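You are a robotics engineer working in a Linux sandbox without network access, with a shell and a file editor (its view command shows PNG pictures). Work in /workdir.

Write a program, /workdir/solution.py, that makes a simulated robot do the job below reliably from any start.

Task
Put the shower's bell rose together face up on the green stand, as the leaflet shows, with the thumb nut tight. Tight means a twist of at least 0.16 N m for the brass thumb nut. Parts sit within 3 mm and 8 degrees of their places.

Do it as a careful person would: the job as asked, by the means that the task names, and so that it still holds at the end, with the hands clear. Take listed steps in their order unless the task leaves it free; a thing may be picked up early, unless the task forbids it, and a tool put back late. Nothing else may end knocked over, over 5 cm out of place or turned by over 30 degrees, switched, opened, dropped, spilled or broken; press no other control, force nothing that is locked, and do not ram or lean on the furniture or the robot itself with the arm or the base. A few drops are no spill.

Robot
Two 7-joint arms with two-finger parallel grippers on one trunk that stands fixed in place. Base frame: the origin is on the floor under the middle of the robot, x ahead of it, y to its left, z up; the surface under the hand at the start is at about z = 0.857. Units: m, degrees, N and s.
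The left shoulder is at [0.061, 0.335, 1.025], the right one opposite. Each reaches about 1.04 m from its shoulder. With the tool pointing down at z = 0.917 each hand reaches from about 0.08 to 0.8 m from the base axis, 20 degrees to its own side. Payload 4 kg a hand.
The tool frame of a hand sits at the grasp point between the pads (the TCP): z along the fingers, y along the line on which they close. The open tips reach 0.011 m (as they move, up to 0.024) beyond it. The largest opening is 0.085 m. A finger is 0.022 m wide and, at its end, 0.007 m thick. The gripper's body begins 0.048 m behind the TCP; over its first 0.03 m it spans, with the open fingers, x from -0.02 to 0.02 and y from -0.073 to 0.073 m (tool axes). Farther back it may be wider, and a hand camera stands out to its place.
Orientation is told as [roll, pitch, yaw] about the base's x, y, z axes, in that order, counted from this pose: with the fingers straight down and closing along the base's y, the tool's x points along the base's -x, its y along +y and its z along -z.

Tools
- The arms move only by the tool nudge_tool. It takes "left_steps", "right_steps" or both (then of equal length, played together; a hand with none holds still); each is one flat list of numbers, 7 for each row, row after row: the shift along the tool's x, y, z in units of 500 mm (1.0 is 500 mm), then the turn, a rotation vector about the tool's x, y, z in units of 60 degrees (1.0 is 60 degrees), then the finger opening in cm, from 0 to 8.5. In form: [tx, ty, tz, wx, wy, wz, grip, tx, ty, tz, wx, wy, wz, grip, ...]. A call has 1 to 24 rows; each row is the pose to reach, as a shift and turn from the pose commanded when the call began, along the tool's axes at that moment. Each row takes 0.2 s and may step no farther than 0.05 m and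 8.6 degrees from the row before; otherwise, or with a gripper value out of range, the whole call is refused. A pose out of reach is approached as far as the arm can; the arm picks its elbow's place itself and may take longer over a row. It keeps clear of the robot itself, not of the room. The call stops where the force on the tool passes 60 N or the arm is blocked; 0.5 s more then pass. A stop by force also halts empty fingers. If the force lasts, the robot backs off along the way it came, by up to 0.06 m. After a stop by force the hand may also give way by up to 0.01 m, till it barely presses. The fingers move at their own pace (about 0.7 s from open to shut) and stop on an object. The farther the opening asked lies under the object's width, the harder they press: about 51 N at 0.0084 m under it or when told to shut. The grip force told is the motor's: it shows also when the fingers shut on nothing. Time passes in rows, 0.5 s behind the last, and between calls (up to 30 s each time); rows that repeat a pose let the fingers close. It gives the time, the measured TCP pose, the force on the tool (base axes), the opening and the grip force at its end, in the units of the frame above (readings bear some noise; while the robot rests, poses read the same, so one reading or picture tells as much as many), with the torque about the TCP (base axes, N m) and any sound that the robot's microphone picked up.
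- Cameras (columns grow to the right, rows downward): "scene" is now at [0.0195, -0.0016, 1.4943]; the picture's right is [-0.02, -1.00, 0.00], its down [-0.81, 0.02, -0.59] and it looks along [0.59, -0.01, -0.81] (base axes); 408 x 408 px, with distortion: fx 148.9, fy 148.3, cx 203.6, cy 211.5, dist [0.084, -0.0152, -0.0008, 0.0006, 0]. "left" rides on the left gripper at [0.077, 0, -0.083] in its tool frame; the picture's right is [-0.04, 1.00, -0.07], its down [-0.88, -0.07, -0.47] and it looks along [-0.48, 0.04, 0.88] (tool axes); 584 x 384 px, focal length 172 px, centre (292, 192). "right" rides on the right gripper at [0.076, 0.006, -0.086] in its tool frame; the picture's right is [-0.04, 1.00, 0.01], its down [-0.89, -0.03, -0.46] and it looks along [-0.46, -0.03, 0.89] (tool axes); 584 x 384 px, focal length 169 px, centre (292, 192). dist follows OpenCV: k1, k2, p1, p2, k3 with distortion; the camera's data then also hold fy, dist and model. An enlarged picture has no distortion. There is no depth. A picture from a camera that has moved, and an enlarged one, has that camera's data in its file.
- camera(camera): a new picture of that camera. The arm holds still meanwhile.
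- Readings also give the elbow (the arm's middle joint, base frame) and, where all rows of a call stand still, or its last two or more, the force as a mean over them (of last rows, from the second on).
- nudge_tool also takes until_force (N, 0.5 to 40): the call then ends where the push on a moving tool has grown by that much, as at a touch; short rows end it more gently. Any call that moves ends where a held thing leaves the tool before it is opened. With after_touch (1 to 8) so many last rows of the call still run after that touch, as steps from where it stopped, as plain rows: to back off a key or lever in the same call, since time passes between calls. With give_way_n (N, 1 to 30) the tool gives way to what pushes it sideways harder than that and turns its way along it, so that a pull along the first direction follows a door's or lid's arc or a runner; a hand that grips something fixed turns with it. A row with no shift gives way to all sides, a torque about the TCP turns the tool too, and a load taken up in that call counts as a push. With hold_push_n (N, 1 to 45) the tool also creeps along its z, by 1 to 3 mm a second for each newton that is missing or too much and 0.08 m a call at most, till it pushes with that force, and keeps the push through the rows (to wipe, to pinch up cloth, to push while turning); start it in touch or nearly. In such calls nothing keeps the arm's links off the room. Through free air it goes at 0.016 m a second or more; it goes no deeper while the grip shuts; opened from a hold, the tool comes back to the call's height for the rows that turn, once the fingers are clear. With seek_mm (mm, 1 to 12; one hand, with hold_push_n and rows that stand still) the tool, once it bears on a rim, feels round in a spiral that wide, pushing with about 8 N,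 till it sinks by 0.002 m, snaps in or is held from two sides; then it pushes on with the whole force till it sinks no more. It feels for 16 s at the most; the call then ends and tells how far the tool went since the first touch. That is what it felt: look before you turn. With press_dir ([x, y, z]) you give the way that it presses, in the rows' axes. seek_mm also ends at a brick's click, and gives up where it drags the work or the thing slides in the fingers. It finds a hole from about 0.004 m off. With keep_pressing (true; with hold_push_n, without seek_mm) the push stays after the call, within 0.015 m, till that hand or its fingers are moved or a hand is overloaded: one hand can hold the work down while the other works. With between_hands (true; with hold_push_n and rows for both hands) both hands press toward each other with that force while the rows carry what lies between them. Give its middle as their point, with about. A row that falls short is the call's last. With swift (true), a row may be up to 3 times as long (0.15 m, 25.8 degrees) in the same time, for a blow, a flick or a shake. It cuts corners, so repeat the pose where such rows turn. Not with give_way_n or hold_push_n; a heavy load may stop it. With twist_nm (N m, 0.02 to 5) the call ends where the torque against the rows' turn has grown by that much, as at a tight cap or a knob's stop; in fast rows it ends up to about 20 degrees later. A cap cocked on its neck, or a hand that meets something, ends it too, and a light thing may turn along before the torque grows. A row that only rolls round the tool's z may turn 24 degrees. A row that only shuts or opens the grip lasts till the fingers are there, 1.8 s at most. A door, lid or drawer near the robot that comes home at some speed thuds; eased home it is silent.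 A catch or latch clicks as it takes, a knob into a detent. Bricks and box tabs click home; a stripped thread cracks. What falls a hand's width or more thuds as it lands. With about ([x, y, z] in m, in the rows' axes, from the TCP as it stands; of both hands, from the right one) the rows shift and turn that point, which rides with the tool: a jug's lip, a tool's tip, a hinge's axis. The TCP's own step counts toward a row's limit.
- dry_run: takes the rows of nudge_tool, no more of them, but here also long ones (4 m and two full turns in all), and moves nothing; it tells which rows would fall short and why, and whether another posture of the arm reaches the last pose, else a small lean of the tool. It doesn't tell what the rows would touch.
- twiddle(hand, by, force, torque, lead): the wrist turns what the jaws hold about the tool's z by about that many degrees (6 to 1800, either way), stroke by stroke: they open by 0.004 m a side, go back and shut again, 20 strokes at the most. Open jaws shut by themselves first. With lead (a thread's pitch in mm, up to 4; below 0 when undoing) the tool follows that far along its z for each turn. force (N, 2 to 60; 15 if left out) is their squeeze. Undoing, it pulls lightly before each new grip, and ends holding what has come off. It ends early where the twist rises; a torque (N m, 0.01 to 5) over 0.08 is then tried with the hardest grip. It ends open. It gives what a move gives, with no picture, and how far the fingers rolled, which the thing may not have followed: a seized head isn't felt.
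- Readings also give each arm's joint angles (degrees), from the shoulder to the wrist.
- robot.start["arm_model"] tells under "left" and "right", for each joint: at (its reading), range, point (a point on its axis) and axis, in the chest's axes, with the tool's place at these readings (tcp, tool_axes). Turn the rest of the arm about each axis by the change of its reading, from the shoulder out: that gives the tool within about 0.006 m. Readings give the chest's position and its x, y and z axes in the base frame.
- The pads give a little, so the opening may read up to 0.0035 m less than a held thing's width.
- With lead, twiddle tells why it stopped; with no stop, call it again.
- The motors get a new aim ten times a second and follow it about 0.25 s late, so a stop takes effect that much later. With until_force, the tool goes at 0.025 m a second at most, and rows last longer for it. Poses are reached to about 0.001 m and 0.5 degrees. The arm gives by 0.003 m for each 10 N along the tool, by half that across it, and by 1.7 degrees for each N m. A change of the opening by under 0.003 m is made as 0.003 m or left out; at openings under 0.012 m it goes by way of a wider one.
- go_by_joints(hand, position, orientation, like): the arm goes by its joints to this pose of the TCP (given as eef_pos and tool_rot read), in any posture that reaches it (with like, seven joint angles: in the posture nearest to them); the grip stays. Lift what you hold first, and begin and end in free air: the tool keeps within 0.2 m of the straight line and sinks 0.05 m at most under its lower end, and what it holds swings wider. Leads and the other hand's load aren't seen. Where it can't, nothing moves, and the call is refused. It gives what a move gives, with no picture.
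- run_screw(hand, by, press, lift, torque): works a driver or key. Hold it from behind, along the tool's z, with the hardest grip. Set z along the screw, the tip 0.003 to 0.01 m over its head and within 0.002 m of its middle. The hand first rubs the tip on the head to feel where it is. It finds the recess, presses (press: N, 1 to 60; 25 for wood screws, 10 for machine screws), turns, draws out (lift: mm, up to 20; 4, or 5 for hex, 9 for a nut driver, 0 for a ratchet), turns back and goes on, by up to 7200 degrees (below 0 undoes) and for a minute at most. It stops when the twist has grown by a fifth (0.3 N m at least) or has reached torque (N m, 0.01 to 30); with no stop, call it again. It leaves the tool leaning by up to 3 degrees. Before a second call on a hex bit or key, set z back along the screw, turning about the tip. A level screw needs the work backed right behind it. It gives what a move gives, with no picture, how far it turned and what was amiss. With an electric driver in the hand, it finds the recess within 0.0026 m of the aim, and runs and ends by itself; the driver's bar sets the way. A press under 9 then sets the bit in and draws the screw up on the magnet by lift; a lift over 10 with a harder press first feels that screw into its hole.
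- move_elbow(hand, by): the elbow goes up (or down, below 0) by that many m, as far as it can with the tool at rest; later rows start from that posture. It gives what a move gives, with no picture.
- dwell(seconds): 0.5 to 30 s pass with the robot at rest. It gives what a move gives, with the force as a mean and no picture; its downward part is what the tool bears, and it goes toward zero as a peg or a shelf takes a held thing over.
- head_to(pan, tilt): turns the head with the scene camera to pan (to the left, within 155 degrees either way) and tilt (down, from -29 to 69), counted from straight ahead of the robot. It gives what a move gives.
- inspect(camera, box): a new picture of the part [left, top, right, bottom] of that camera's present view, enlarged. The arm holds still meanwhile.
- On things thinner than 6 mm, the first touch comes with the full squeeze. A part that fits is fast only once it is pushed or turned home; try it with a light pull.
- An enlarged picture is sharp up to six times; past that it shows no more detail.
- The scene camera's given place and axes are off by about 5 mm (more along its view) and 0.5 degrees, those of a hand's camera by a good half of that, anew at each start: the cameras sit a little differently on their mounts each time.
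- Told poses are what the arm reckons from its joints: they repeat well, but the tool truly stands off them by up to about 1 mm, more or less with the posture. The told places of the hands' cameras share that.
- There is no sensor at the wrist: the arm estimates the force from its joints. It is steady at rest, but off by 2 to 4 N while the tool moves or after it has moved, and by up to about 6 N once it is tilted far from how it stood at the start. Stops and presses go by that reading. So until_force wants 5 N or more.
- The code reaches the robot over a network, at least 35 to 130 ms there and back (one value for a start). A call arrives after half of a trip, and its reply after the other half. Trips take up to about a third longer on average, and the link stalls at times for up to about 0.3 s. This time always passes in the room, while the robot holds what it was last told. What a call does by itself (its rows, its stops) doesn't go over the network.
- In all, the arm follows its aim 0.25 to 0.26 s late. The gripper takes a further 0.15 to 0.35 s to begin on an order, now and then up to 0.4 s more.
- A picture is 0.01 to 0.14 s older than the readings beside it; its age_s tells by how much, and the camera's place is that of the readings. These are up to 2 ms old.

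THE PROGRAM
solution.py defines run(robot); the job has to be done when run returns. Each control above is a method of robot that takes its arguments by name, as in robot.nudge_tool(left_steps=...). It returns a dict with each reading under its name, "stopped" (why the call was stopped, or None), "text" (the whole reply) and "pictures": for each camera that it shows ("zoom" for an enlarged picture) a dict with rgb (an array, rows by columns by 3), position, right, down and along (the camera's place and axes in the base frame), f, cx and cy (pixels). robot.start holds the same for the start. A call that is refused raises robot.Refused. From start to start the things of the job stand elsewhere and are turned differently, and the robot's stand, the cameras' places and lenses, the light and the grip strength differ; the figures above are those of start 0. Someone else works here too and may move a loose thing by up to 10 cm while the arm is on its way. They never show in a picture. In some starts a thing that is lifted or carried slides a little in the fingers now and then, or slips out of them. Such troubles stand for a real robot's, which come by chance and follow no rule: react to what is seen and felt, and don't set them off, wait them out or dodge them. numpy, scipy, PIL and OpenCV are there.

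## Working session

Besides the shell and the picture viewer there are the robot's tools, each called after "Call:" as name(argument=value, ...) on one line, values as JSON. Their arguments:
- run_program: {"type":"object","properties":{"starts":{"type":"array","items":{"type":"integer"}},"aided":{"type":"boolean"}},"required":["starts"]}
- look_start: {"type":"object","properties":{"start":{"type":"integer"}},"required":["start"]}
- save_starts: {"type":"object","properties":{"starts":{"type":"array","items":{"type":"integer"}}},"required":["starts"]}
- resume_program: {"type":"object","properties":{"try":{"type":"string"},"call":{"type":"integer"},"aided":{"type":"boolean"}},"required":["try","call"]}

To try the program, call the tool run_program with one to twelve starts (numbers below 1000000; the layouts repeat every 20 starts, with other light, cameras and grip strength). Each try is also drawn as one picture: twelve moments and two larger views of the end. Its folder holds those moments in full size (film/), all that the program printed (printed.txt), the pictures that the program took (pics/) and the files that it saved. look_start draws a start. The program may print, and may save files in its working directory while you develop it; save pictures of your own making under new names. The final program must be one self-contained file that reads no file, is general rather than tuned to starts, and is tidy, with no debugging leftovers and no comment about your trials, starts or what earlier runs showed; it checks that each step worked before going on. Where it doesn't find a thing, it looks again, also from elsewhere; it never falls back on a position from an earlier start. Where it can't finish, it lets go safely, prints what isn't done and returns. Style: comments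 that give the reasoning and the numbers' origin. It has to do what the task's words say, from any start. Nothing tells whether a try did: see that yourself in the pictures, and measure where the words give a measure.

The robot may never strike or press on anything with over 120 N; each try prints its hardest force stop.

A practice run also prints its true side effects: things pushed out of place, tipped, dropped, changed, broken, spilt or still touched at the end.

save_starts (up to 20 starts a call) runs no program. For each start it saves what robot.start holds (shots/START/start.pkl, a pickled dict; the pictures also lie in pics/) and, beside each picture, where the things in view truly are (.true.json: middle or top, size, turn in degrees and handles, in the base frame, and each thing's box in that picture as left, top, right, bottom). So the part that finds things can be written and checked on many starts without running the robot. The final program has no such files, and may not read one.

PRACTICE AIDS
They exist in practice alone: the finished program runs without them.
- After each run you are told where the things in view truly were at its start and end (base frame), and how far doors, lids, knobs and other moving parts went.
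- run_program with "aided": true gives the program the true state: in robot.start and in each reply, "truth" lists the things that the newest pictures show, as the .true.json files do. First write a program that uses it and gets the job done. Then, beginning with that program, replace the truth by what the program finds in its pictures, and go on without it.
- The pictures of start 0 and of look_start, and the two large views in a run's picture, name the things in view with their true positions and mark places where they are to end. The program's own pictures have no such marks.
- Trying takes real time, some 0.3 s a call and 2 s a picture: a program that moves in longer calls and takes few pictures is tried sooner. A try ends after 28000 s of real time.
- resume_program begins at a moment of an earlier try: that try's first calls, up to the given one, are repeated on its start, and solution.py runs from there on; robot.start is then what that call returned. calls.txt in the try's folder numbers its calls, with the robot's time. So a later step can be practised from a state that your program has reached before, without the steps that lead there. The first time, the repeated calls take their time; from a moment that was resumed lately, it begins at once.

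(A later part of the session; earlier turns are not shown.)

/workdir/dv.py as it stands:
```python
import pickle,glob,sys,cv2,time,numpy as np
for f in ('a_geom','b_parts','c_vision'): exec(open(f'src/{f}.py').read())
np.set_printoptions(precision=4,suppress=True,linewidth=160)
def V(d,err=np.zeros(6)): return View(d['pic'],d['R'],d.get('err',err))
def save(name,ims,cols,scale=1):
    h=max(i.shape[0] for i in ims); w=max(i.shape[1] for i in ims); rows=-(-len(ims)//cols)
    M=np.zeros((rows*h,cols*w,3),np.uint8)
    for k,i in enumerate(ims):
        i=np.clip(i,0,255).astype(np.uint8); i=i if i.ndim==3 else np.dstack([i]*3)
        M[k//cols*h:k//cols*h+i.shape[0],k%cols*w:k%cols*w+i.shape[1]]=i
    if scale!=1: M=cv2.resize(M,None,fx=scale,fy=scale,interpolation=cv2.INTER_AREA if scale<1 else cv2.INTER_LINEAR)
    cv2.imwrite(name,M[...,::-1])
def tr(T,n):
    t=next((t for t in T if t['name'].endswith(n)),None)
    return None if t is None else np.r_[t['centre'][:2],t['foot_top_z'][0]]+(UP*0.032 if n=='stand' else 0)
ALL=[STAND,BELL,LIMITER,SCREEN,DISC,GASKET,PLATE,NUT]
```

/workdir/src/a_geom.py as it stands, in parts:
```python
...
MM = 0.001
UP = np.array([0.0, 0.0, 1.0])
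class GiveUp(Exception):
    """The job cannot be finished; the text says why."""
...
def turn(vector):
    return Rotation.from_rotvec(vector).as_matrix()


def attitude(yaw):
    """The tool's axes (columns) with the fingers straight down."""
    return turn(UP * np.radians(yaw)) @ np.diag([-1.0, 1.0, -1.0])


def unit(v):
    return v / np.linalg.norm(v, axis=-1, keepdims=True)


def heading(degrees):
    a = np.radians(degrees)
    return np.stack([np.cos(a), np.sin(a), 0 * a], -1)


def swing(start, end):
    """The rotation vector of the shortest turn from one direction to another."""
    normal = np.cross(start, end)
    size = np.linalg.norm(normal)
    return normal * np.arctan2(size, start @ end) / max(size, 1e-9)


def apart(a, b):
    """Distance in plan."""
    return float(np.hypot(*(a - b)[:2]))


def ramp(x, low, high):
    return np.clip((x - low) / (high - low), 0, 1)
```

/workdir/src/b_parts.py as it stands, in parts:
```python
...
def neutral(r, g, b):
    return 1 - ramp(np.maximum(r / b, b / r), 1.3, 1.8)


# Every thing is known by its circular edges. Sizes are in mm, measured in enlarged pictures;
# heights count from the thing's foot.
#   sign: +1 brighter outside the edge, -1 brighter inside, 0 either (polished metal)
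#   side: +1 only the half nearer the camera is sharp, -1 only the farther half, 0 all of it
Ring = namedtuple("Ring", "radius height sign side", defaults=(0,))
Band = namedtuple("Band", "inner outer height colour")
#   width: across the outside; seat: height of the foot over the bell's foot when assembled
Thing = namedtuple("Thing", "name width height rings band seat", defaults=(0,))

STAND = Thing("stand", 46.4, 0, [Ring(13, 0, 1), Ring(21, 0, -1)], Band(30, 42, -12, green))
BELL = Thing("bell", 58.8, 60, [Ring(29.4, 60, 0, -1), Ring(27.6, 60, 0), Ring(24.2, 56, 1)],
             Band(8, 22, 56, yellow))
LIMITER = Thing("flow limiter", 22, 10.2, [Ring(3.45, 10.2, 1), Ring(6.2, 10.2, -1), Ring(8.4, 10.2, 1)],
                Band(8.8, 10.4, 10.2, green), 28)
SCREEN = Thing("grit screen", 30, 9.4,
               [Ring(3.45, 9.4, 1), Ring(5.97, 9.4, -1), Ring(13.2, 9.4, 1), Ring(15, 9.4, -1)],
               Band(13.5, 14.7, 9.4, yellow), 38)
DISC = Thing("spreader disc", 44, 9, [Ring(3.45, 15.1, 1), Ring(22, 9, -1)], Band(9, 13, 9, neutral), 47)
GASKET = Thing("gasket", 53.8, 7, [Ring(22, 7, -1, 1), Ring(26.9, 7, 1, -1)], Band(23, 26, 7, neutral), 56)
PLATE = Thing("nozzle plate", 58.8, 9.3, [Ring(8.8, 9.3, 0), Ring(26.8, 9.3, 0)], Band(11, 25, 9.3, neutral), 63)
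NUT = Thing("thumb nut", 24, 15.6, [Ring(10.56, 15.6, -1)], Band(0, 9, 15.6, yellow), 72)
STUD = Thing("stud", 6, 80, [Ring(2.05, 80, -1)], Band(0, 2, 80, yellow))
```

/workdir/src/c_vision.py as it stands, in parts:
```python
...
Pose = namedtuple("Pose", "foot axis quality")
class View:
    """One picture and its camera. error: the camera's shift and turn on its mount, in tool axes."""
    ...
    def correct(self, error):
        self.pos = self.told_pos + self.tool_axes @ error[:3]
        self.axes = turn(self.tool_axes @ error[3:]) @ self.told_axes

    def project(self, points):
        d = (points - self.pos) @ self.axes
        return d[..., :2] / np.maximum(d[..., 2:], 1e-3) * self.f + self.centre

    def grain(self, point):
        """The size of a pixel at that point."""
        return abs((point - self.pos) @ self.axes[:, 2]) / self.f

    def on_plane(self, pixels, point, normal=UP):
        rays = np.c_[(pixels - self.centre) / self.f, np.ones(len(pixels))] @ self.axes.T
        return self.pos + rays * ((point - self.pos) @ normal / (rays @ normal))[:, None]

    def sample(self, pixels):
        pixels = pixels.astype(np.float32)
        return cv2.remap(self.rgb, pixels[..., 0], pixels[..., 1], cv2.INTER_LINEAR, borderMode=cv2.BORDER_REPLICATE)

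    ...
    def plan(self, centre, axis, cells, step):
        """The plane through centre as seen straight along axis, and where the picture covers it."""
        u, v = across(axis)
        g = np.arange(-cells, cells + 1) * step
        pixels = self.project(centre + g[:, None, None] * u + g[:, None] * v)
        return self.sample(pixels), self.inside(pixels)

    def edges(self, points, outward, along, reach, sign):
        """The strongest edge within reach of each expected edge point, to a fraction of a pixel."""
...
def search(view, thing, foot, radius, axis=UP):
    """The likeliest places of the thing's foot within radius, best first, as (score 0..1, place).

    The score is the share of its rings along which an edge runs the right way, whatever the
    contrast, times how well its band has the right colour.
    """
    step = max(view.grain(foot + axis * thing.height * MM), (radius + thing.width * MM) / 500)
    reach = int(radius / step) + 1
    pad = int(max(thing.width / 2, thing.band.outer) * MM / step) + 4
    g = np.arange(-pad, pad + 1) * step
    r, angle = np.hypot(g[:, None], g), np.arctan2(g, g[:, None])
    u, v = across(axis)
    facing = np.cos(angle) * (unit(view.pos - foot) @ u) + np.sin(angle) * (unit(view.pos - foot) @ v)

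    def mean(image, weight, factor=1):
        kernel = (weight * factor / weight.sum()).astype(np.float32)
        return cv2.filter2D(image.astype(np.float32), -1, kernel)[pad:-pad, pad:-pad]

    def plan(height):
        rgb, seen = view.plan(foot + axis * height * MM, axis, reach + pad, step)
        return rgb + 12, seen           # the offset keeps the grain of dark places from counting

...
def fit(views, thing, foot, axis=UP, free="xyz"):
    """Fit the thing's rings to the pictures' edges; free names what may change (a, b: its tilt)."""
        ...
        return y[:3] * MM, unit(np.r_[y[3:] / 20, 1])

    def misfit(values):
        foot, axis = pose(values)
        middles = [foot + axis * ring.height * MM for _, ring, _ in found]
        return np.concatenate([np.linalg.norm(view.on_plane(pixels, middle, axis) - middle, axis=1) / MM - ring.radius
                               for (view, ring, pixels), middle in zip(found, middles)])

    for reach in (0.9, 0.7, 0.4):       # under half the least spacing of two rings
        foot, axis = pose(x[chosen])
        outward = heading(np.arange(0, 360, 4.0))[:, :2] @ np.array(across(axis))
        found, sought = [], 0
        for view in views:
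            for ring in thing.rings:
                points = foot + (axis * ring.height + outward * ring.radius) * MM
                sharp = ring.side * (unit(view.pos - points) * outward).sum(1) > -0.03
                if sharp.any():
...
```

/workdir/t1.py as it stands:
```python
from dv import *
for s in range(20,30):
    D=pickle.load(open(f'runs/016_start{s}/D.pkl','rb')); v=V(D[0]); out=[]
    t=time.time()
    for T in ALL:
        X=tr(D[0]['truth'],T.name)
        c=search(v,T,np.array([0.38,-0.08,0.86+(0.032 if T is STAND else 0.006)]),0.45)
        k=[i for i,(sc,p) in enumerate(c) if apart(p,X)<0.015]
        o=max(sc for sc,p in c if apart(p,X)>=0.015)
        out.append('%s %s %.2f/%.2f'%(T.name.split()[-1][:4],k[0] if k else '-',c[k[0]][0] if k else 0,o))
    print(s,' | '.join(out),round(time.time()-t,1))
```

```bash
cd /workdir && cat >> src/c_vision.py <<'EOF'


def recognise(view, thing, foot, radius, axis=UP, free="xyz"):
    """The thing's pose if the picture shows it within radius of foot, else None."""
    score, place = search(view, thing, foot, radius, axis)[0]
    pose = fit([view], thing, place, axis, free)
    return pose if score > 0.3 and pose.quality > 0.5 else None


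def fit_socket(views, centre, error=None):
    """Fit the hexagonal top of the stand's socket: its centre, the camera's error and the misfit.

    Without an error given, that is fitted too, which takes views from opposite sides and two
    heights. Its part along the fingers does not show that way and stays zero.
    """
    # The corners reach beyond 21.6 mm and the flats do not, so there the brightness tells the turn.
    angles = np.arange(0, 360, 3.0)
    brightness = views[0].sample(views[0].project(centre + heading(angles) * 21.6 * MM)[None])[0].sum(1)
    corner = np.degrees(np.angle(brightness @ np.exp(6j * np.radians(angles)))) / 6
    flats, spread = np.repeat(np.arange(6) * 60.0, 10), np.tile(np.linspace(-0.23, 0.23, 10), 6)

    def place(x):
        own = np.insert(x[4:], 2, 0) * MM if error is None else error
        for view in views:
            view.correct(own)
        return x[:3] * MM, heading(x[3] + flats), own

    def misfit(x):
        centre, outward, _ = place(x)
        return np.concatenate([((view.on_plane(pixels[ok], centre) - centre) * outward[ok]).sum(1) / MM - width / 2
                               for view, width, pixels, ok in found])

    x = np.r_[centre / MM, corner + 30, np.zeros(5 if error is None else 0)]
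    for reach in (3.5, 3.5, 1.2, 0.5):
        centre, outward, _ = place(x)
        along = np.cross(UP, outward)
        found = [(view, width, *view.edges(centre + (outward / 2 + along * spread[:, None]) * width * MM,
                                           outward, along, reach * MM, sign))
                 for view in views for width, sign in ((24.66, 1), (40.23, -1))]       # across the flats
        if sum(ok.sum() for *_, ok in found) < 12:
            break
        x = least_squares(misfit, x, loss="soft_l1", f_scale=0.2).x
    quality = (np.abs(misfit(x)) < 0.3).sum() / (120 * len(views))
    centre, _, error = place(x)
    return Pose(centre, UP, float(quality)), error


def free_ground(view, thing, foot, holder):
    """A function that tells how far points are from anything that stands on the ground round the thing."""
    step, cells = 0.5 * MM, 160
    rgb, seen = view.plan(foot, UP, cells, step)
    g = np.arange(-cells, cells + 1) * step

    def distance(point):
        return np.hypot(foot[0] + g[:, None] - point[0], foot[1] + g - point[1])

    top = view.on_plane(view.project(foot + UP * thing.height * MM)[None], foot)[0]
    own = np.minimum(distance(foot), distance(top)) < (thing.width / 2 * 1.08 + 1.5) * MM
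    # Shadows change the brightness but hardly the hue, so the ground is told by its hue.
    shade = np.log(cv2.GaussianBlur(rgb, (0, 0), 1.2) + 6)
    hue = shade - shade.mean(2, keepdims=True)
    ground = np.median(hue[seen & ~own & (distance(foot) < (thing.width / 2 + 12) * MM)], axis=0)
    other = (np.linalg.norm(hue - ground, axis=2) > 0.2) & seen & ~own
    other = cv2.morphologyEx(other.astype(np.uint8), cv2.MORPH_OPEN, np.ones((3, 3), np.uint8))
    room = cv2.distanceTransform(1 - other, cv2.DIST_L2, 5) * step
    # The board's lip and the bell's holder have the board's own hue. The lip runs 5 mm wide along
    # the table, which is the one patch larger than any part.
    _, labels, stats, _ = cv2.connectedComponentsWithStats(other)
    wide = np.isin(labels, 1 + np.flatnonzero(stats[1:, 2:4].max(1) * step > 0.11))
    room = np.minimum(room, cv2.distanceTransform(1 - wide.astype(np.uint8), cv2.DIST_L2, 5) * step - 5 * MM)
    room = np.minimum(room, distance(holder) - 21 * MM)
    return lambda points: room[tuple(np.rint((points - foot)[:, :2] / step + cells).astype(int).T)]
EOF
cat > src/d_hand.py <<'EOF'


# ---------------------------------------------------------------- moving

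def finger_reach(gap):
    """How far the fingertips stand beyond the TCP at that opening (they swing on links)."""
    return np.interp(gap / MM, [12, 30, 44, 58, 65, 85], [24.3, 23.7, 21.9, 19.5, 17.8, 11]) * MM


class Hand:
    """One arm. A pose is a position, a yaw that counts whole turns, and a lean (rotation vector)."""

    def __init__(self, robot, side):
        self.robot, self.side = robot, side
        self.shoulder = np.array(robot.start["chest position"]) + robot.start["arm_model"][side]["point"][1]
        self.yaw = 0.0
        self.read(robot.start)
        self.adopt()
        self.opening = min(self.gap, 0.085)
        self.error = np.zeros(6)
        self.lens = robot.start["pictures"][side]
        self.mount = self.axes.T @ (self.lens["position"] - self.pos)
        self.mount_axes = self.axes.T @ np.stack([self.lens[key] for key in ("right", "down", "along")], 1)

    def read(self, reply):
        self.pos = np.array(reply[self.side + "_eef_pos"])
        self.axes = Rotation.from_euler("xyz", reply[self.side + "_tool_rot"], degrees=True).as_matrix() @ attitude(0)
        self.gap = reply[self.side + "_finger_gap"]
        self.joints = np.array(reply[self.side + "_joint angles"])
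        self.lean = swing(-UP, self.axes[:, 2])
        level = turn(-self.lean) @ self.axes
        self.yaw += (np.degrees(np.arctan2(-level[0, 1], level[1, 1])) - self.yaw + 180) % 360 - 180
        return reply

    def adopt(self):
        """Take the measured pose as the commanded one, as the robot does after a stop."""
        self.aim = np.r_[self.pos, self.yaw, self.lean]

    def move(self, pos=None, yaw=None, lean=None, opening=None, pace=0.04, rest=1, **options):
        """Go there in a straight line, pace metres a row. False if the move was cut short."""
        goal = self.aim.copy()
        for part, value in ((slice(0, 3), pos), (3, yaw), (slice(4, 7), lean)):
            if value is not None:
                goal[part] = value
        if opening is not None:
            self.opening = min(opening, 0.085)
        change = goal - self.aim
        angle = abs(change[3]) + np.degrees(np.linalg.norm(change[4:]))
        count = max(1, int(np.ceil(max(np.linalg.norm(change[:3]) / pace, angle / 8))))
        path = [self.aim + change * k / count for k in range(1, count + 1)] + [goal] * rest
        while path:
            batch, path = path[:22], path[22:]          # 22 rows of 8 degrees stay under half a turn
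            axes = turn(self.aim[4:]) @ attitude(self.aim[3])
            rows = [np.r_[axes.T @ (pose[:3] - self.aim[:3]) / 0.5,
                          Rotation.from_matrix(axes.T @ turn(pose[4:]) @ attitude(pose[3])).as_rotvec(degrees=True) / 60,
                          self.opening * 100] for pose in batch]
            self.yaw = (self.aim[3] + batch[-1][3]) / 2
            reply = self.read(self.robot.nudge_tool(**{self.side + "_steps": np.concatenate(rows).tolist()}, **options))
            self.aim = batch[-1]
            if reply["stopped"] or "out of reach" in reply["text"]:
                self.adopt()
                return False
        return True

    def move_exactly(self, pos, yaw=None, lean=None):
        """The motors take their aim in steps of 1 mm and 0.5 degrees: get onto the nearest one."""
        arrived = self.move(pos, yaw, lean, pace=0.02)
        goal = self.aim.copy()
        for _ in range(4):
            miss = goal - np.r_[self.pos, self.yaw, self.lean]
            miss *= np.abs(miss) > [0.55 * MM, 0.55 * MM, 0.9 * MM, 0.6, 0.006, 0.006, 0.006]
            if not (arrived and miss.any()):
                break
            self.aim = goal - miss
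            arrived = self.move(goal[:3], goal[3], goal[4:])
        return arrived

    def lower(self, height, force=6):
        """Go down to that height of the TCP unless something is in the way; the distance left."""
        for _ in range(3):      # the force is only estimated, so a stop counts once it repeats
            before = self.pos[2]
            self.move(np.r_[self.aim[:2], height], pace=2 * MM, rest=0, until_force=force)
            if self.pos[2] < height + MM or self.pos[2] > before - 0.7 * MM:
                break
        return self.pos[2] - height

    def rise(self, height):
        if self.pos[2] < height - 2 * MM:
            self.move(np.r_[self.aim[:2], height], lean=self.stretch(np.r_[self.aim[:2], height]), pace=0.02, rest=0)

    def bearing(self, pos):
        return np.degrees(np.arctan2(*(pos - self.shoulder)[1::-1]))

    def stretch(self, pos):
        """The least outward lean with which the arm reaches pos."""
        about = np.cross(heading(self.bearing(pos)), UP)
        leans = [about * np.radians(angle) for angle in range(0, 41, 4)]
        return next((lean for lean in leans if self.reaches(pos, lean)), leans[-1])

    def reaches(self, pos, lean):
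        """The wrist lies 0.31 m behind the TCP; upper arm and forearm span 0.735 m when straight."""
        return np.linalg.norm(pos + turn(lean) @ UP * 0.31 - self.shoulder) < 0.722

    def take_posture(self, pos, yaw):
        """Go to pos with the elbow up and the wrist unwound (right arm), where no joint is near its end."""
        bearing = self.bearing(pos)
        self.read(self.robot.go_by_joints(hand=self.side, position=pos.tolist(), orientation=[0, 0, (yaw + 180) % 360 - 180],
                                          like=[bearing, 10, 0, 85, 0, 85, yaw + 180 - bearing]))
        self.yaw += 360 * round((yaw - self.yaw) / 360)
        self.adopt()

    def look(self, point, size):
        """An enlarged picture that takes in a ball of that diameter round the point."""
        d = (point - self.pos - self.axes @ self.mount) @ self.axes @ self.mount_axes
        depth = max(d[2], 0.02)
        rows, columns = self.lens["rgb"].shape[:2]
        # Past six times an enlargement shows no more.
        half = np.array([columns, rows]) / 2 * np.clip(size * self.lens["f"] * np.linalg.norm(d) / depth ** 2 / rows, 1 / 6, 1)
        middle = np.clip(d[:2] / depth * self.lens["f"] + [self.lens["cx"], self.lens["cy"]], half, [columns, rows] - half)
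        reply = self.robot.inspect(camera=self.side, box=np.r_[middle - half, middle + half].tolist())
        return View(reply["pictures"]["zoom"], self.axes, self.error)
EOF
cat > src/e_job.py <<'EOF'


# ---------------------------------------------------------------- the job

TABLE = 0.86            # m; only where the first look begins, the stand then gives the real height
BOARD = 6 * MM          # the board's face over the table
SOCKET_TOP = 32 * MM    # over the table
SOCKET_DEPTH = 11.5 * MM
CRUISE = 0.14           # TCP over the table: the fingertips pass 15 mm over the stud of the mounted bell
WORK_YAW = -90          # the hand's camera is on the side away from the tall leaflet
GASKET_WALL = 23.5 * MM # from the gasket's middle to the TCP when it is held by its wall
TORQUE = 0.22           # N m; 0.16 is asked for, and the stand begins to turn at about 0.5


class Job:
    def __init__(self, robot):
        self.robot = robot
        self.hand = Hand(robot, "right")
        self.table = TABLE
        self.known = {}         # name -> where the thing's foot was last seen
        self.holder = None      # where the bell stood on the board
        self.mounted = False

    def get_ready(self):
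        left, hand = Hand(self.robot, "left"), self.hand
        left.move(np.r_[left.pos[:2], max(left.pos[2], 1.17)])
        left.move([0.28, 0.42, 1.2], yaw=30)
        hand.move(np.r_[hand.pos[:2], max(hand.pos[2], 1.17)])
        hand.move([0.4, -0.1, 1.19])
        hand.take_posture(np.array([0.4, -0.08, 1.17]), -20)

    def level(self, thing):
        if thing is STAND:
            return self.table + SOCKET_TOP
        if thing is BELL and self.mounted:
            return self.table + SOCKET_TOP - SOCKET_DEPTH
        return self.table + BOARD

    def travel(self, pos, yaw):
        hand = self.hand
        hand.rise(min(pos[2], self.table + CRUISE))
        hand.move(pos, yaw, hand.stretch(pos), rest=2)

    def go_over(self, foot, yaw=WORK_YAW):
        """Put the camera nearly straight over that place: 37 mm off, the fingers hide nothing."""
        self.travel(np.r_[foot[:2], self.table + CRUISE] - attitude(yaw)[:, 0] * 37 * MM, yaw)

    def sight(self, thing, foot, radius=15 * MM, **options):
        view = self.hand.look(foot + UP * thing.height * MM, thing.width * MM + 2 * radius)
        return recognise(view, thing, foot, radius, **options)

    def survey(self, thing):
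        for x, y, yaw in ((0.4, -0.08, -20), (0.33, 0.05, -170), (0.36, -0.25, -170)):
            self.hand.rise(self.table + CRUISE)
            self.hand.move(np.array([x, y, self.table + 0.3]), yaw, np.zeros(3), 0.085, rest=2)
            middle = np.r_[(self.hand.pos + self.hand.axes[:, 0] * 0.03)[:2], self.level(thing)]
            view = self.hand.look(middle, 0.5)
            for _, place in search(view, thing, middle, 0.45):
                score, place = search(self.hand.look(place + UP * thing.height * MM, 0.1), thing, place, 8 * MM)[0]
                if score > 0.4:
                    yield place

    def find(self, thing):
        """Bring the camera over the thing and give its pose."""
        def places():
            if thing.name in self.known:
                yield self.known[thing.name]
            yield from self.survey(thing)

        for place in places():
            self.go_over(place)
            pose = self.sight(thing, place)
            if not pose:
                place = search(self.hand.look(place, 0.3), thing, place, 0.12)[0][1]
                self.go_over(place)
                pose = self.sight(thing, place)
            if pose:
                self.known[thing.name] = pose.foot
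                return pose
        raise GiveUp(f"I cannot find the {thing.name}")

    def calibrate(self):
        hand = self.hand
        for _ in range(3):
            top, views = self.find(STAND).foot, []
            for yaw, back, height in ((-110, 0, 0.15), (-40, 0.04, 0.15), (-40, 0.04, 0.075), (-40, -0.01, 0.075),
                                      (-220, 0.04, 0.075), (-220, -0.01, 0.075), (-220, 0.04, 0.15)):
                hand.move(top + UP * height - attitude(yaw)[:, 0] * back, yaw, opening=0.085, rest=3)
                views.append(hand.look(top, 0.07))
            pose, error = fit_socket(views, top)
            if pose.quality < 0.7:
                continue
            # The fingertips, 27 mm apart, both land on the socket's top: that gives the camera's height.
            hand.move(pose.foot + UP * 0.05, WORK_YAW, opening=27 * MM)
            reach = finger_reach(hand.gap)
            hand.move(pose.foot + UP * (reach + 8 * MM), pace=0.02)
            left = hand.lower(pose.foot[2] + reach - 8 * MM)
            error[2] = pose.foot[2] - (hand.pos[2] - reach)
            print("calib", pose, error, left)
            hand.rise(self.table + CRUISE)
            if left > 1.5 * MM:
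                hand.error = error
                self.known[STAND.name] = pose.foot - UP * error[2]
                self.table = self.known[STAND.name][2] - SOCKET_TOP
                return
        raise GiveUp("I cannot measure the stand")

    def note_places(self):
        hand = self.hand
        hand.move(np.array([0.4, -0.02, self.table + 0.3]), -20, opening=0.085, rest=2)
        middle = np.array([0.38, 0, self.table + BOARD])
        view = hand.look(middle, 0.42)
        for thing in (BELL, LIMITER, SCREEN, DISC, GASKET, PLATE, NUT):
            self.known[thing.name] = search(view, thing, middle, 0.35)[0][1]

    def grasps(self, thing, foot, opening):
        """The ways to take hold, as (yaw, offset of the TCP), those with room for the fingers first."""
        hand = self.hand
        if thing is BELL:
            return [(WORK_YAW, np.zeros(3))]
        room = free_ground(hand.look(foot, 0.16), thing, foot, self.holder)
        options = []
        for yaw in np.arange(-330, -25, 5) + 5 * round(hand.bearing(foot) / 5):
            x, y = attitude(yaw).T[:2]
            for sides in ([-1], [1]) if thing is GASKET else ([-1, 1],):
                shift = sides[0] * GASKET_WALL if thing is GASKET else 0
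                # A finger is 22 mm wide, and 11 mm thick at the height of the parts' tops.
                outward = np.linspace(thing.width / 2 * MM + 3 * MM, abs(shift) + opening / 2 + 11 * MM, 7)
                points = np.array([foot + x * a + y * b * side
                                   for a in np.linspace(-11, 11, 7) * MM for b in outward for side in sides])
                options.append((min(room(points).min(), 9 * MM) / MM - abs(yaw - WORK_YAW) / 100, yaw, y * shift))
        options.sort(key=lambda option: -option[0])
        print("grasp", options[0])
        return [option[1:] for option in options]

    def pick(self, thing):
        """Take the thing up. Gives its pose in tool axes, or None if the fingers came up empty."""
        hand = self.hand
        hand.move(opening=0.085)
        foot = self.find(thing).foot
        width = 5 * MM if thing is GASKET else thing.width * MM
        opening = width + (12 if thing in (BELL, GASKET) else 8) * MM
        tips = {BELL.name: 48, NUT.name: 6}.get(thing.name, 1.5) * MM
        yaw, shift = self.grasps(thing, foot, opening)[0]
        first = hand.look(foot + UP * thing.height * MM, (thing.width + 20) * MM)
        grip = foot + shift + UP * (tips + finger_reach(width))
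        hand.move(np.r_[grip[:2], hand.aim[2]], yaw, rest=0)
        hand.move(grip + UP * 0.04, lean=np.zeros(3), rest=2)
        second = hand.look(foot + UP * thing.height * MM, (thing.width + 20) * MM)
        pose = fit([first, second], thing, foot)
        if pose.quality < 0.55:
            hand.rise(self.table + CRUISE)
            return None
        foot = pose.foot
        if thing is BELL:
            self.holder = foot
        grip = foot + shift + UP * (tips + finger_reach(width))
        hand.move(opening=opening, rest=3)
        hand.move_exactly(grip + UP * (thing.height * MM - tips + 4 * MM))
        if hand.lower(grip[2]) > 2 * MM:
            hand.rise(self.table + CRUISE)
            return None
        hand.move(opening=0, rest=2)
        held = Pose(hand.axes.T @ (foot - hand.pos), hand.axes.T @ UP, 1)
        if abs(hand.gap - width) > 3.5 * MM:
            hand.move(opening=opening, rest=2)
            hand.rise(self.table + CRUISE)
            return None
        hand.move(hand.aim[:3] + UP * 25 * MM, pace=0.01)
        return self.in_hand(thing, held)

    def in_hand(self, thing, held):
        """Measure how the thing lies in the fingers now; None if it is no longer there."""
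        hand = self.hand
        if hand.gap < 2 * MM:
            return None
        foot, axis = hand.pos + hand.axes @ held.foot, hand.axes @ held.axis
        view = hand.look(foot + axis * thing.height * MM, (thing.width + 20) * MM)
        pose = recognise(view, thing, foot, 10 * MM, axis, "xyzab")
        if not pose:
            return None
        if np.linalg.norm(swing(pose.axis, axis)) < np.radians(2):
            pose = fit([view], thing, pose.foot, axis)
        return Pose(hand.axes.T @ (pose.foot - hand.pos), hand.axes.T @ pose.axis, pose.quality)

    def present(self, held, foot, yaw=WORK_YAW):
        """The hand's position, yaw and lean that put the held thing upright with its foot there."""
        lean = swing(attitude(yaw) @ held.axis, UP)
        return foot - turn(lean) @ attitude(yaw) @ held.foot, yaw, lean

    def carry(self, thing, held):
        """Bring the held thing over its place. Gives the foot of the stand or bell under it."""
        hand, base = self.hand, STAND if thing is BELL else BELL
        entry = UP * (0 if thing is BELL else STUD.height * MM)
        for _ in range(3):
            below = self.known[base.name]
            foot = hand.pos + hand.axes @ held.foot
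            over = below + entry + UP * 20 * MM
            if apart(foot, below) > 0.1:
                hand.move(*self.present(held, over + unit((foot - below) * [1, 1, 0]) * 0.1), pace=0.03, rest=0)
            else:
                hand.move(np.r_[hand.aim[:2], self.present(held, over)[0][2]], pace=0.02, rest=0)
            pos, yaw, lean = self.present(held, over)
            hand.move(np.r_[below[:2], pos[2]] - attitude(yaw)[:, 0] * 37 * MM + (pos - over) * [1, 1, 0], yaw, lean, pace=0.03, rest=2)
            pose = self.measure(base, below)
            if pose:
                self.known[base.name] = pose.foot
                return pose.foot
            self.known[base.name] = search(hand.look(below, 0.3), base, below, 0.12)[0][1]
        return None

    def measure(self, base, foot):
        view = self.hand.look(foot + UP * base.height * MM, (base.width + 24) * MM)
        pose = recognise(view, base, foot, 12 * MM, free="xy")
        if base is STAND:
            place = search(view, base, foot, 12 * MM)[0][1]
            pose = fit_socket([view], place, self.hand.error)[0]
            return pose if pose.quality > 0.6 else None
        if pose:
            tip = fit([view], STUD, pose.foot, free="xy")
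            return tip if tip.quality > 0.6 else pose
        return None

    def aim(self, thing, held, foot):
        """Hold the thing's foot at that point, measuring it anew until it has stopped shifting."""
        for _ in range(4):
            self.hand.move_exactly(*self.present(held, foot))
            before, held = held, self.in_hand(thing, held)
            if not held or (np.linalg.norm(held.foot - before.foot) < 0.5 * MM and held.axis @ before.axis > 0.9995):
                break
        return held

    def seat_bell(self, held, top):
        hand = self.hand
        for sweep in range(3):
            for yaw in WORK_YAW + (-1) ** sweep * np.arange(-30, 33, 4) + sweep:
                hand.move_exactly(*self.present(held, top + UP * 1.5 * MM, yaw))
                left = hand.lower(self.present(held, top - UP * (SOCKET_DEPTH + MM), yaw)[0][2], 7)
                print("twist", yaw, round(left / MM, 1))
                if left < 3 * MM:
                    return True
        return False

    def put(self, thing, held):
        hand = self.hand
        for _ in range(4):
            below = self.carry(thing, held)
            if below is None:
                raise GiveUp("lost the stand")
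            entry = below + UP * (0 if thing is BELL else STUD.height * MM)
            hand.move(*self.present(held, entry + UP * 20 * MM), pace=0.02, rest=0)
            held = self.aim(thing, held, below + UP * 66 * MM if thing is GASKET else entry + UP * 4 * MM)
            if not held:
                return False
            if thing is BELL:
                done = self.seat_bell(held, below)
            else:
                # The fingertips stay 1.5 mm over the bell's rim; the stud guides the part the rest of the way.
                goal = max(below[2] + 61.5 * MM + finger_reach(hand.gap),
                           self.present(held, below + UP * (thing.seat - 1) * MM)[0][2])
                left = hand.lower(goal)
                depth = entry[2] - (hand.pos + hand.axes @ held.foot)[2]
                print("depth", depth, left)
                done = depth > {NUT.name: 1.5, GASKET.name: 20}.get(thing.name, 8) * MM
            if done:
                if thing is not NUT:
                    hand.move(opening=hand.gap + (12 if thing is BELL else 4.5) * MM, rest=3)
                    hand.rise(self.table + CRUISE)
                return True
        return False

    def is_seated(self, thing):
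        hand = self.hand
        hand.move(opening=0.085, rest=0)
        below = self.known[BELL.name]
        if thing is BELL:
            below = self.known[STAND.name] - UP * SOCKET_DEPTH
        views = []
        for back in (0, 70 * MM):
            self.travel(np.r_[below[:2], self.table + CRUISE] - attitude(WORK_YAW)[:, 0] * back, WORK_YAW)
            views.append(hand.look(below + UP * 0.06, 0.085))
        bell = recognise(views[1], BELL, below, 12 * MM)
        if bell:
            bell = fit(views, BELL, bell.foot, free="xyzab")
        print("seated bell", bell, below)
        if thing is BELL:
            self.mounted = bool(bell and abs(bell.foot[2] - below[2]) < 2.5 * MM)
            if self.mounted:
                self.known[BELL.name] = bell.foot
            return self.mounted
        seat = below + UP * thing.seat * MM
        pose = recognise(views[1], thing, seat, 6 * MM)
        if pose:
            pose = fit(views, thing, pose.foot, free="xyzab")
        print("seated", thing.name, pose and ((pose.foot - seat) / MM, pose.axis, pose.quality))
        return bool(pose and np.linalg.norm(pose.foot - seat) < 3 * MM)

    def tighten(self):
        hand = self.hand
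        axis = hand.pos.copy()
        first = hand.bearing(axis) - 90
        stops = 0
        for _ in range(25):
            reply = hand.read(self.robot.twiddle(hand="right", by=180, force=15, torque=TORQUE, lead=1.0))
            hand.yaw += 360 * round((hand.joints[0] - hand.joints[2] + hand.joints[6] - 180 - hand.yaw) / 360)
            hand.adopt()
            hand.opening = hand.gap
            print("twiddle", hand.pos, hand.yaw, hand.joints, reply["text"].split("\n")[-3:])
            stops = stops + 1 if reply["stopped"] else 0
            if stops == 2:
                break
            hand.move(np.r_[axis[:2], hand.pos[2]], first, np.zeros(3))
        hand.move(np.r_[axis[:2], hand.pos[2]], WORK_YAW, np.zeros(3))
        hand.rise(self.table + CRUISE)

    def assemble(self):
        self.get_ready()
        self.calibrate()
        self.note_places()
        for thing in (BELL, LIMITER, SCREEN, DISC, GASKET, PLATE, NUT):
            for _ in range(4):
                held = self.pick(thing)
                if held and self.put(thing, held):
                    if thing is NUT:
                        self.tighten()
                    if not self.is_seated(thing):
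                        print("NOT SEATED", thing.name)
                    break
                self.hand.rise(self.table + CRUISE)
            else:
                raise GiveUp(f"the {thing.name} is not in place")


def run(robot):
    try:
        Job(robot).assemble()
        print("Done.")
    except GiveUp as reason:
        print("Not done:", reason)
EOF
cat > src/z_dev.py <<'EOF'


# ---- development wrapper: log and save
import pickle, traceback, builtins
np.set_printoptions(precision=4, suppress=True, linewidth=200)
_LOG = []; _D = []; _S = dict(truth={}, t=0, n=0, tag='', first={}, ev=[])
def print(*a, **k):
    _LOG.append('%6.1f #%d ' % (_S['t'], _S['n']) + ' '.join(str(x) for x in a))
def _short(x):
    if isinstance(x, Thing): return x.name
    if isinstance(x, Pose): return 'Pose(%s ax%s q%.2f)' % ((x.foot / MM).round(1), np.degrees(x.axis[:2]).round(1), x.quality)
    if isinstance(x, np.ndarray): return str((x / MM).round(1))
    if isinstance(x, View): return 'v%d' % x.idx
    if isinstance(x, (list, tuple)): return '[' + ','.join(_short(y) for y in x[:3]) + ']'
    if isinstance(x, float): return '%.3f' % x
    return str(x)[:30]
class _Robot:
    def __init__(s, r): s.r = r; s.start = r.start; s.Refused = r.Refused
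    def __getattr__(s, name):
        def call(**kw):
            r = getattr(s.r, name)(**kw); _S['n'] += 1; _S['t'] = r.get('t', _S['t'])
            if name == 'inspect':
                _S['last'] = r
                for t in r.get('truth', []):
                    if 'foot_top_z' in t and any(t['name'].endswith(T) for T in ('stand','bell','limiter','screen','disc','gasket','plate','nut','board')):
                        _S['truth'][t['name']] = t
            elif r.get('stopped') or 'out of reach' in r['text'] or 'sound' in r['text']:
                extra = [l for l in r['text'].split('\n') if not l.startswith(('t:', 'left_', 'right_', 'chest', 'head pan'))]
                if 'as much as was asked' not in str(r.get('stopped')) or len(extra) > 1: print('!!', name, r.get('right_eef_pos'), r.get('right_joint angles'), extra)
            return r
        return call
_look = Hand.look
def look(self, point, size):
    v = _look(self, point, size); v.idx = len(_D); r = _S['last']
    _D.append(dict(pic=r['pictures']['zoom'], p=self.pos.copy(), R=self.axes.copy(), err=self.error.copy(), truth=r.get('truth'), point=point, size=size, tag=_S['tag'], gap=self.gap, n=_S['n']))
    return v
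Hand.look = look
def _true(thing):
    for t in _S['last'].get('truth') or []:
        if t['name'].endswith(thing.name.replace('stud', 'bell')) and 'foot_top_z' in t:
            return 'TRUE %s z%s yaw%d tilt%d' % ([round(c * 1000) for c in t['centre'][:2]], [round(c * 1000) for c in t['foot_top_z']], t['yaw'], t['tilt'])
    return ''
def _wrap(owner, name, enter=False):
    f = owner[name] if isinstance(owner, dict) else getattr(owner, name)
    def g(*a, **k):
        args = [x for x in a if not isinstance(x, (Job, Hand))]; th = next((x for x in a if isinstance(x, Thing)), None)
        old = _S['tag']
        if enter: _S['tag'] = old + '/' + name + (':' + th.name.split()[-1] if th else ''); print('>>', _S['tag'], 'joints', a[0].hand.joints.round(0))
        try: r = f(*a, **k)
        finally: _S['tag'] = old
        if name == 'search': print('      search', _short(args[0]), th.name, 'r', round(args[3] / MM), [(round(s, 2), _short(p)) for s, p in r[:2]])
        elif name == 'fit': print('      fit', _short(args[0]), th.name, k.get('free', args[4] if len(args) > 4 else 'xyz'), _short(r), _true(th))
        else: print('<<', name, th.name if th else '', _short(r), 'gap %.1f' % (a[0].hand.gap / MM) if isinstance(a[0], Job) else '')
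        return r
    if isinstance(owner, dict): owner[name] = g
    else: setattr(owner, name, g)
for _n in ('search', 'fit', 'fit_socket'): _wrap(globals(), _n)
for _n in ('find', 'pick', 'in_hand', 'carry', 'put', 'is_seated', 'tighten', 'calibrate', 'measure', 'note_places', 'set_down', 'recover', 'fit_part'):
    if hasattr(Job, _n): _wrap(Job, _n, True)
_run = run
def run(robot):
    try: _run(_Robot(robot))
    except BaseException: print(traceback.format_exc())
    open('log.txt', 'w').write('\n'.join(_LOG) + '\n')
    for d in _D: d['pic'] = dict(d['pic'], rgb=cv2.imencode('.png', d['pic']['rgb'])[1])
    pickle.dump(_D, open('D.pkl', 'wb'))
    builtins.print('\n'.join(l[:160] for l in _LOG if 'NOT' in l or 'Not done' in l or 'Done' in l)[-500:], _LOG[-1][-300:] if 'Traceback' in _LOG[-1] else '')
EOF
cat > build.sh <<'EOF'
#!/bin/bash
cd /workdir; cat src/a_geom.py src/b_parts.py src/c_vision.py src/d_hand.py src/e_job.py > solution.py
[ "$1" = final ] || cat src/z_dev.py $1 >> solution.py
python3 -m py_compile solution.py
EOF
chmod +x build.sh; ./build.sh; df -h /workdir | tail -1
```

```text
/dev/vda        252G  1.8G   80G   3% /
```

Call:
run_program(starts=[45], aided=true)

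```text
start 45: the program ran to its end; ended at 46 s after 30 calls; force stops 0; side effects: none; picture: runs/017_start45/film.png
truly, at the start (base frame, m): green holding stand middle [0.357, -0.354, 0.885], turned 83.0 degrees; chrome bell middle [0.351, -0.212, 0.915], turned -70.0 degrees; green flow limiter middle [0.265, -0.225, 0.88], turned -46.0 degrees; yellow grit screen middle [0.271, -0.067, 0.879], turned -128.0 degrees; white spreader disc middle [0.284, -0.006, 0.882], turned 170.0 degrees; black rubber gasket middle [0.345, -0.042, 0.878], turned 180.0 degrees; grey nozzle plate middle [0.327, -0.116, 0.879], turned 10.0 degrees; brass thumb nut middle [0.269, -0.165, 0.883], turned 59.0 degrees; empty bulb box middle [0.596, 0.071, 0.947], turned -103.0 degrees; comb middle [0.508, -0.047, 0.872], turned 90.0 degrees; mini shower gel bottle flip top middle [0.473, -0.377, 0.943], turned to -0.0 degrees (shut 0.0, open 150.0); mini shower gel bottle flip top middle [0.468, -0.426, 0.943], turned to -0.0 degrees (shut 0.0, open 150.0); mini shower gel bottle flip top middle [0.466, -0.476, 0.943], turned to -0.0 degrees (shut 0.0, open 150.0); mini shower gel bottle middle [0.474, -0.377, 0.903], turned -94.0 degrees; nail brush middle [0.521, -0.2, 0.884], turned 63.0 degrees; blue parts board middle [0.318, -0.119, 0.875], turned -94.0 degrees
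truly, at the end (base frame, m): green holding stand middle [0.357, -0.354, 0.885], turned 83.0 degrees; chrome bell middle [0.351, -0.212, 0.915], turned -70.0 degrees; green flow limiter middle [0.265, -0.225, 0.88], turned -46.0 degrees; yellow grit screen middle [0.271, -0.067, 0.879], turned -128.0 degrees; white spreader disc middle [0.284, -0.006, 0.882], turned 170.0 degrees; black rubber gasket middle [0.345, -0.042, 0.878], turned 180.0 degrees; grey nozzle plate middle [0.327, -0.116, 0.879], turned 10.0 degrees; brass thumb nut middle [0.269, -0.165, 0.883], turned 59.0 degrees; mini shower gel bottle flip top middle [0.473, -0.377, 0.943], turned to -0.0 degrees (shut 0.0, open 150.0); mini shower gel bottle flip top middle [0.468, -0.426, 0.943], turned to -0.0 degrees (shut 0.0, open 150.0); mini shower gel bottle middle [0.474, -0.377, 0.903], turned -94.0 degrees; blue parts board middle [0.318, -0.119, 0.875], turned -94.0 degrees; nail brush middle [0.521, -0.2, 0.884], turned 63.0 degrees; empty soap pack middle [0.508, -0.306, 0.89], turned -74.0 degrees; mini shower gel bottle middle [0.468, -0.426, 0.903], turned -94.0 degrees; mini shower gel bottle flip top middle [0.466, -0.476, 0.943], turned to -0.0 degrees (shut 0.0, open 150.0)
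truly, parts that move: mini shower gel bottle flip top turns from 0 (shut) to 150 (open) degrees: -0 at the start, -0 to -0 on the way, -0 at the end; mini shower gel bottle flip top turns from 0 (shut) to 150 (open) degrees: -0 at the start, -0 to -0 on the way, -0 at the end; mini shower gel bottle flip top turns from 0 (shut) to 150 (open) degrees: -0 at the start, -0 to -0 on the way, -0 at the end
  44.6 #30 Not done: I cannot find the stand
```

```bash
cd /workdir && cut -c1-220 runs/017_start45/log.txt | head -20
```

```text
  23.6 #5 >> /calibrate joints [ 46.  16.  15.  66.  -4.  99. 128.]
  23.6 #5 >> /calibrate/find:stand joints [ 46.  16.  15.  66.  -4.  99. 128.]
  24.9 #7       search v0 stand r 450 [(0.81, '[ 364.6 -357.   892. ]'), (0.21, '[ 367.4 -326.   892. ]')]
  24.9 #8       search v1 stand r 8 [(0.59, '[ 364.6 -357.   892. ]'), (0.0, '[ 356.3 -365.3  892. ]')]
  28.3 #10       search v2 stand r 15 [(0.35, '[ 360.9 -360.8  892. ]'), (0.0, '[ 349.6 -372.   892. ]')]
  28.3 #10       fit [v2] stand xyz Pose([ 360.8 -360.9  891.9] ax[0. 0.] q0.37) TRUE [357, -354] z[869, 901] yaw83 tilt0
  28.3 #11       search v3 stand r 120 [(0.65, '[ 360.5 -361.1  892. ]'), (0.1, '[ 364.6 -304.6  892. ]')]
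  30.1 #13       search v4 stand r 15 [(0.34, '[ 361.1 -360.5  892. ]'), (0.0, '[ 345.5 -376.1  892. ]')]
  30.1 #13       fit [v4] stand xyz Pose([ 361.  -360.5  891.7] ax[0. 0.] q0.37) TRUE [357, -354] z[869, 901] yaw83 tilt0
  30.1 #14       search v5 stand r 8 [(0.05, '[ 365.1 -327.2  892. ]'), (0.0, '[ 359.2 -334.3  892. ]')]
  30.1 #15       search v6 stand r 8 [(0.04, '[ 336.5 -337.4  892. ]'), (0.0, '[ 333.9 -342.6  892. ]')]
  34.6 #17       search v7 stand r 450 [(0.75, '[ 350.  -368.5  892. ]'), (0.21, '[ 354.2 -336.2  892. ]')]
  34.6 #18       search v8 stand r 8 [(0.56, '[ 349.6 -368.1  892. ]'), (0.0, '[ 341.9 -376.6  892. ]')]
  39.1 #20       search v9 stand r 15 [(0.34, '[ 361.3 -360.2  892. ]'), (0.03, '[ 337.2 -375.9  892. ]')]
  39.1 #20       fit [v9] stand xyz Pose([ 361.4 -360.3  891.8] ax[0. 0.] q0.39) TRUE [357, -354] z[869, 901] yaw83 tilt0
  39.1 #21       search v10 stand r 120 [(0.68, '[ 361.1 -359.9  892. ]'), (0.1, '[ 364.4 -327.8  892. ]')]
  40.8 #23       search v11 stand r 15 [(0.35, '[ 360.9 -360.3  892. ]'), (0.0, '[ 346.1 -375.   892. ]')]
  40.8 #23       fit [v11] stand xyz Pose([ 360.9 -360.4  891.7] ax[0. 0.] q0.38) TRUE [357, -354] z[869, 901] yaw83 tilt0
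  40.8 #24       search v12 stand r 8 [(0.07, '[ 359.4 -342.   892. ]'), (0.0, '[ 346.1 -344.3  892. ]')]
  40.8 #25       search v13 stand r 8 [(0.11, '[ 372.2 -346.1  892. ]'), (0.0, '[ 365.8 -357.   892. ]')]
```

```bash
cd /workdir && python3 - <<'EOF'
import re
s=open('src/c_vision.py').read()
a=s.index('def recognise('); b=s.index('def free_ground(')
s=s[:a]+'''def socket_misfit(view, edges, x):
    """How far (mm) edge points lie off the socket's two hexagons with middle x[:3] (mm) and turn x[3]."""
    centre, flats = x[:3] * MM, heading(x[3] + np.arange(0, 360, 60))
    return np.concatenate([((view.on_plane(pixels, centre) - centre) @ flats.T).max(1) / MM - width / 2
                           for width, pixels in edges])


def fit_socket(view, centre):
    """Fit the hexagonal top of the stand's socket. Gives its pose, its turn and its edge points."""
    # The corners reach beyond 21.6 mm and the flats do not, so the brightness there tells the turn.
    angles = np.arange(0, 360, 3.0)
    brightness = view.sample(view.project(centre + heading(angles) * 21.6 * MM)[None])[0].sum(1)
    x = np.r_[centre / MM, np.degrees(np.angle(brightness @ np.exp(6j * np.radians(angles)))) / 6 + 30]
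    spread = np.tile(np.linspace(-0.23, 0.23, 10), 6)[:, None]
    for reach in (2.5, 1.2, 0.5):
        outward = heading(x[3] + np.repeat(np.arange(0, 360, 60), 10))
        along, edges = np.cross(UP, outward), []
        for width, sign in ((24.66, 1), (40.23, -1)):       # across the flats, inside and outside
            pixels, ok = view.edges((x[:3] + (outward / 2 + along * spread) * width) * MM, outward, along, reach * MM, sign)
            edges.append((width, pixels[ok]))
        if sum(len(pixels) for _, pixels in edges) < 12:
            return Pose(centre, UP, 0.0), 0.0, edges
        x = least_squares(lambda y: socket_misfit(view, edges, y), x, loss="soft_l1", f_scale=0.2).x
    return Pose(x[:3] * MM, UP, float((np.abs(socket_misfit(view, edges, x)) < 0.25).sum() / 120)), x[3], edges


def recognise(view, thing, foot, radius, axis=UP, free="xyz"):
    """The thing's pose if the picture shows it within radius of foot, else None."""
    score, place = search(view, thing, foot, radius, axis)[0]
    pose = fit_socket(view, place)[0] if thing is STAND else fit([view], thing, place, axis, free)
    return pose if score > 0.3 and pose.quality > 0.5 else None


def fit_camera(views, near):
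    """Find how the camera really sits on the hand from views of the socket from opposite sides and
    two heights. A shift along the fingers does not show that way and is left at zero."""
    sightings = [fit_socket(view, search(view, STAND, near, 15 * MM)[0][1]) for view in views]

    def misfit(x):
        for view in views:
            view.correct(np.insert(x[4:], 2, 0) * MM)
        return np.concatenate([socket_misfit(view, edges, x) for view, (_, _, edges) in zip(views, sightings)])

    x = least_squares(misfit, np.r_[near / MM, sightings[0][1], np.zeros(5)], loss="soft_l1", f_scale=0.2).x
    return Pose(x[:3] * MM, UP, float((np.abs(misfit(x)) < 0.5).sum() / 120 / len(views))), np.insert(x[4:], 2, 0) * MM


'''+s[b:]
s=s.replace("step = max(view.grain(foot + axis * thing.height * MM), (radius + thing.width * MM) / 500)","step = max(view.grain(foot + axis * thing.height * MM), thing.width * MM / 80, radius / 450)")
s=s.replace("for reach in (0.9, 0.7, 0.4):       # under half the least spacing of two rings","for reach in (1.2, 0.8, 0.4):")
open('src/c_vision.py','w').write(s)
s=open('src/b_parts.py').read()
s=s.replace('Thing("stand", 46.4,','Thing("stand", 90,')
s=s.replace('''    return 1 - ramp(np.maximum(r / b, b / r), 1.3, 1.8)
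''','''    return 1 - ramp(np.maximum(r / b, b / r), 1.3, 1.8)


def white(r, g, b):
    return neutral(r, g, b) * ramp(np.minimum(r, b), 80, 140)


def black(r, g, b):
    return neutral(r, g, b) * (1 - ramp(g, 80, 130))
''').replace("Band(9, 13, 9, neutral)","Band(9, 13, 9, white)").replace("Band(23, 26, 7, neutral)","Band(23, 26, 7, black)").replace("[Ring(10.56, 15.6, -1)]","[Ring(10.56, 15.6, 0)]")
open('src/b_parts.py','w').write(s)
s=open('src/e_job.py').read()
s=s.replace("pose, error = fit_socket(views, top)","pose, error = fit_camera(views, top)")
s=s.replace('''        if base is STAND:
            place = search(view, base, foot, 12 * MM)[0][1]
            pose = fit_socket([view], place, self.hand.error)[0]
            return pose if pose.quality > 0.6 else None
        if pose:
            tip = fit([view], STUD, pose.foot, free="xy")
            return tip if tip.quality > 0.6 else pose
        return None''','''        if pose and base is BELL:
            tip = fit([view], STUD, pose.foot, free="xy")
            return tip if tip.quality > 0.6 else pose
        return pose''')
s=s.replace("(base.width + 24) * MM)","0.085)")
open('src/e_job.py','w').write(s)
s=open('src/z_dev.py').read()
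s=s.replace("'fit_socket')","'fit_socket', 'fit_camera')")
open('src/z_dev.py','w').write(s)
EOF
python3 t1.py; ./build.sh
```

```text
20 stan 0 0.76/0.10 | bell 0 0.73/0.24 | limi 0 0.31/0.13 | scre 0 0.40/0.14 | disc 0 0.74/0.40 | gask 0 0.80/0.47 | plat 0 0.90/0.59 | nut 0 0.86/0.66 2.7
21 stan 0 0.76/0.13 | bell 0 0.82/0.21 | limi 0 0.38/0.15 | scre 0 0.48/0.12 | disc 0 0.77/0.41 | gask 0 0.78/0.48 | plat 0 0.91/0.66 | nut 0 0.85/0.58 3.1
22 stan 0 0.72/0.10 | bell 0 0.79/0.22 | limi 0 0.41/0.15 | scre 0 0.51/0.13 | disc 0 0.77/0.34 | gask 0 0.81/0.33 | plat 0 0.88/0.57 | nut 0 0.86/0.65 2.9
23 stan 0 0.60/0.12 | bell 0 0.75/0.22 | limi 0 0.21/0.12 | scre 0 0.43/0.13 | disc 0 0.75/0.39 | gask 0 0.61/0.39 | plat 0 0.90/0.62 | nut 0 0.91/0.65 2.1
24 stan 0 0.79/0.11 | bell 0 0.68/0.24 | limi 0 0.37/0.14 | scre 0 0.50/0.17 | disc 0 0.75/0.41 | gask 0 0.80/0.37 | plat 0 0.88/0.62 | nut 0 0.86/0.69 2.7
25 stan 0 0.55/0.13 | bell 0 0.91/0.27 | limi 0 0.26/0.13 | scre 0 0.42/0.12 | disc 0 0.69/0.43 | gask 0 0.66/0.22 | plat 0 0.90/0.58 | nut 0 0.92/0.68 2.2
26 stan 0 0.75/0.15 | bell 0 0.83/0.29 | limi 0 0.31/0.13 | scre 0 0.45/0.13 | disc 0 0.74/0.38 | gask 0 0.68/0.37 | plat 0 0.87/0.60 | nut 0 0.90/0.58 2.5
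27 stan 0 0.59/0.12 | bell 0 0.87/0.27 | limi 0 0.39/0.12 | scre 0 0.49/0.11 | disc 0 0.53/0.34 | gask 0 0.80/0.44 | plat 0 0.88/0.63 | nut 0 0.91/0.57 2.8
28 stan 0 0.58/0.13 | bell 0 0.90/0.32 | limi 0 0.27/0.13 | scre 0 0.39/0.12 | disc 0 0.70/0.37 | gask 0 0.58/0.31 | plat 0 0.88/0.55 | nut 0 0.91/0.58 1.9
29 stan 0 0.82/0.12 | bell 0 0.80/0.32 | limi 0 0.32/0.14 | scre 0 0.49/0.14 | disc 0 0.77/0.45 | gask 0 0.76/0.31 | plat 0 0.92/0.60 | nut 0 0.94/0.83 2.7
```

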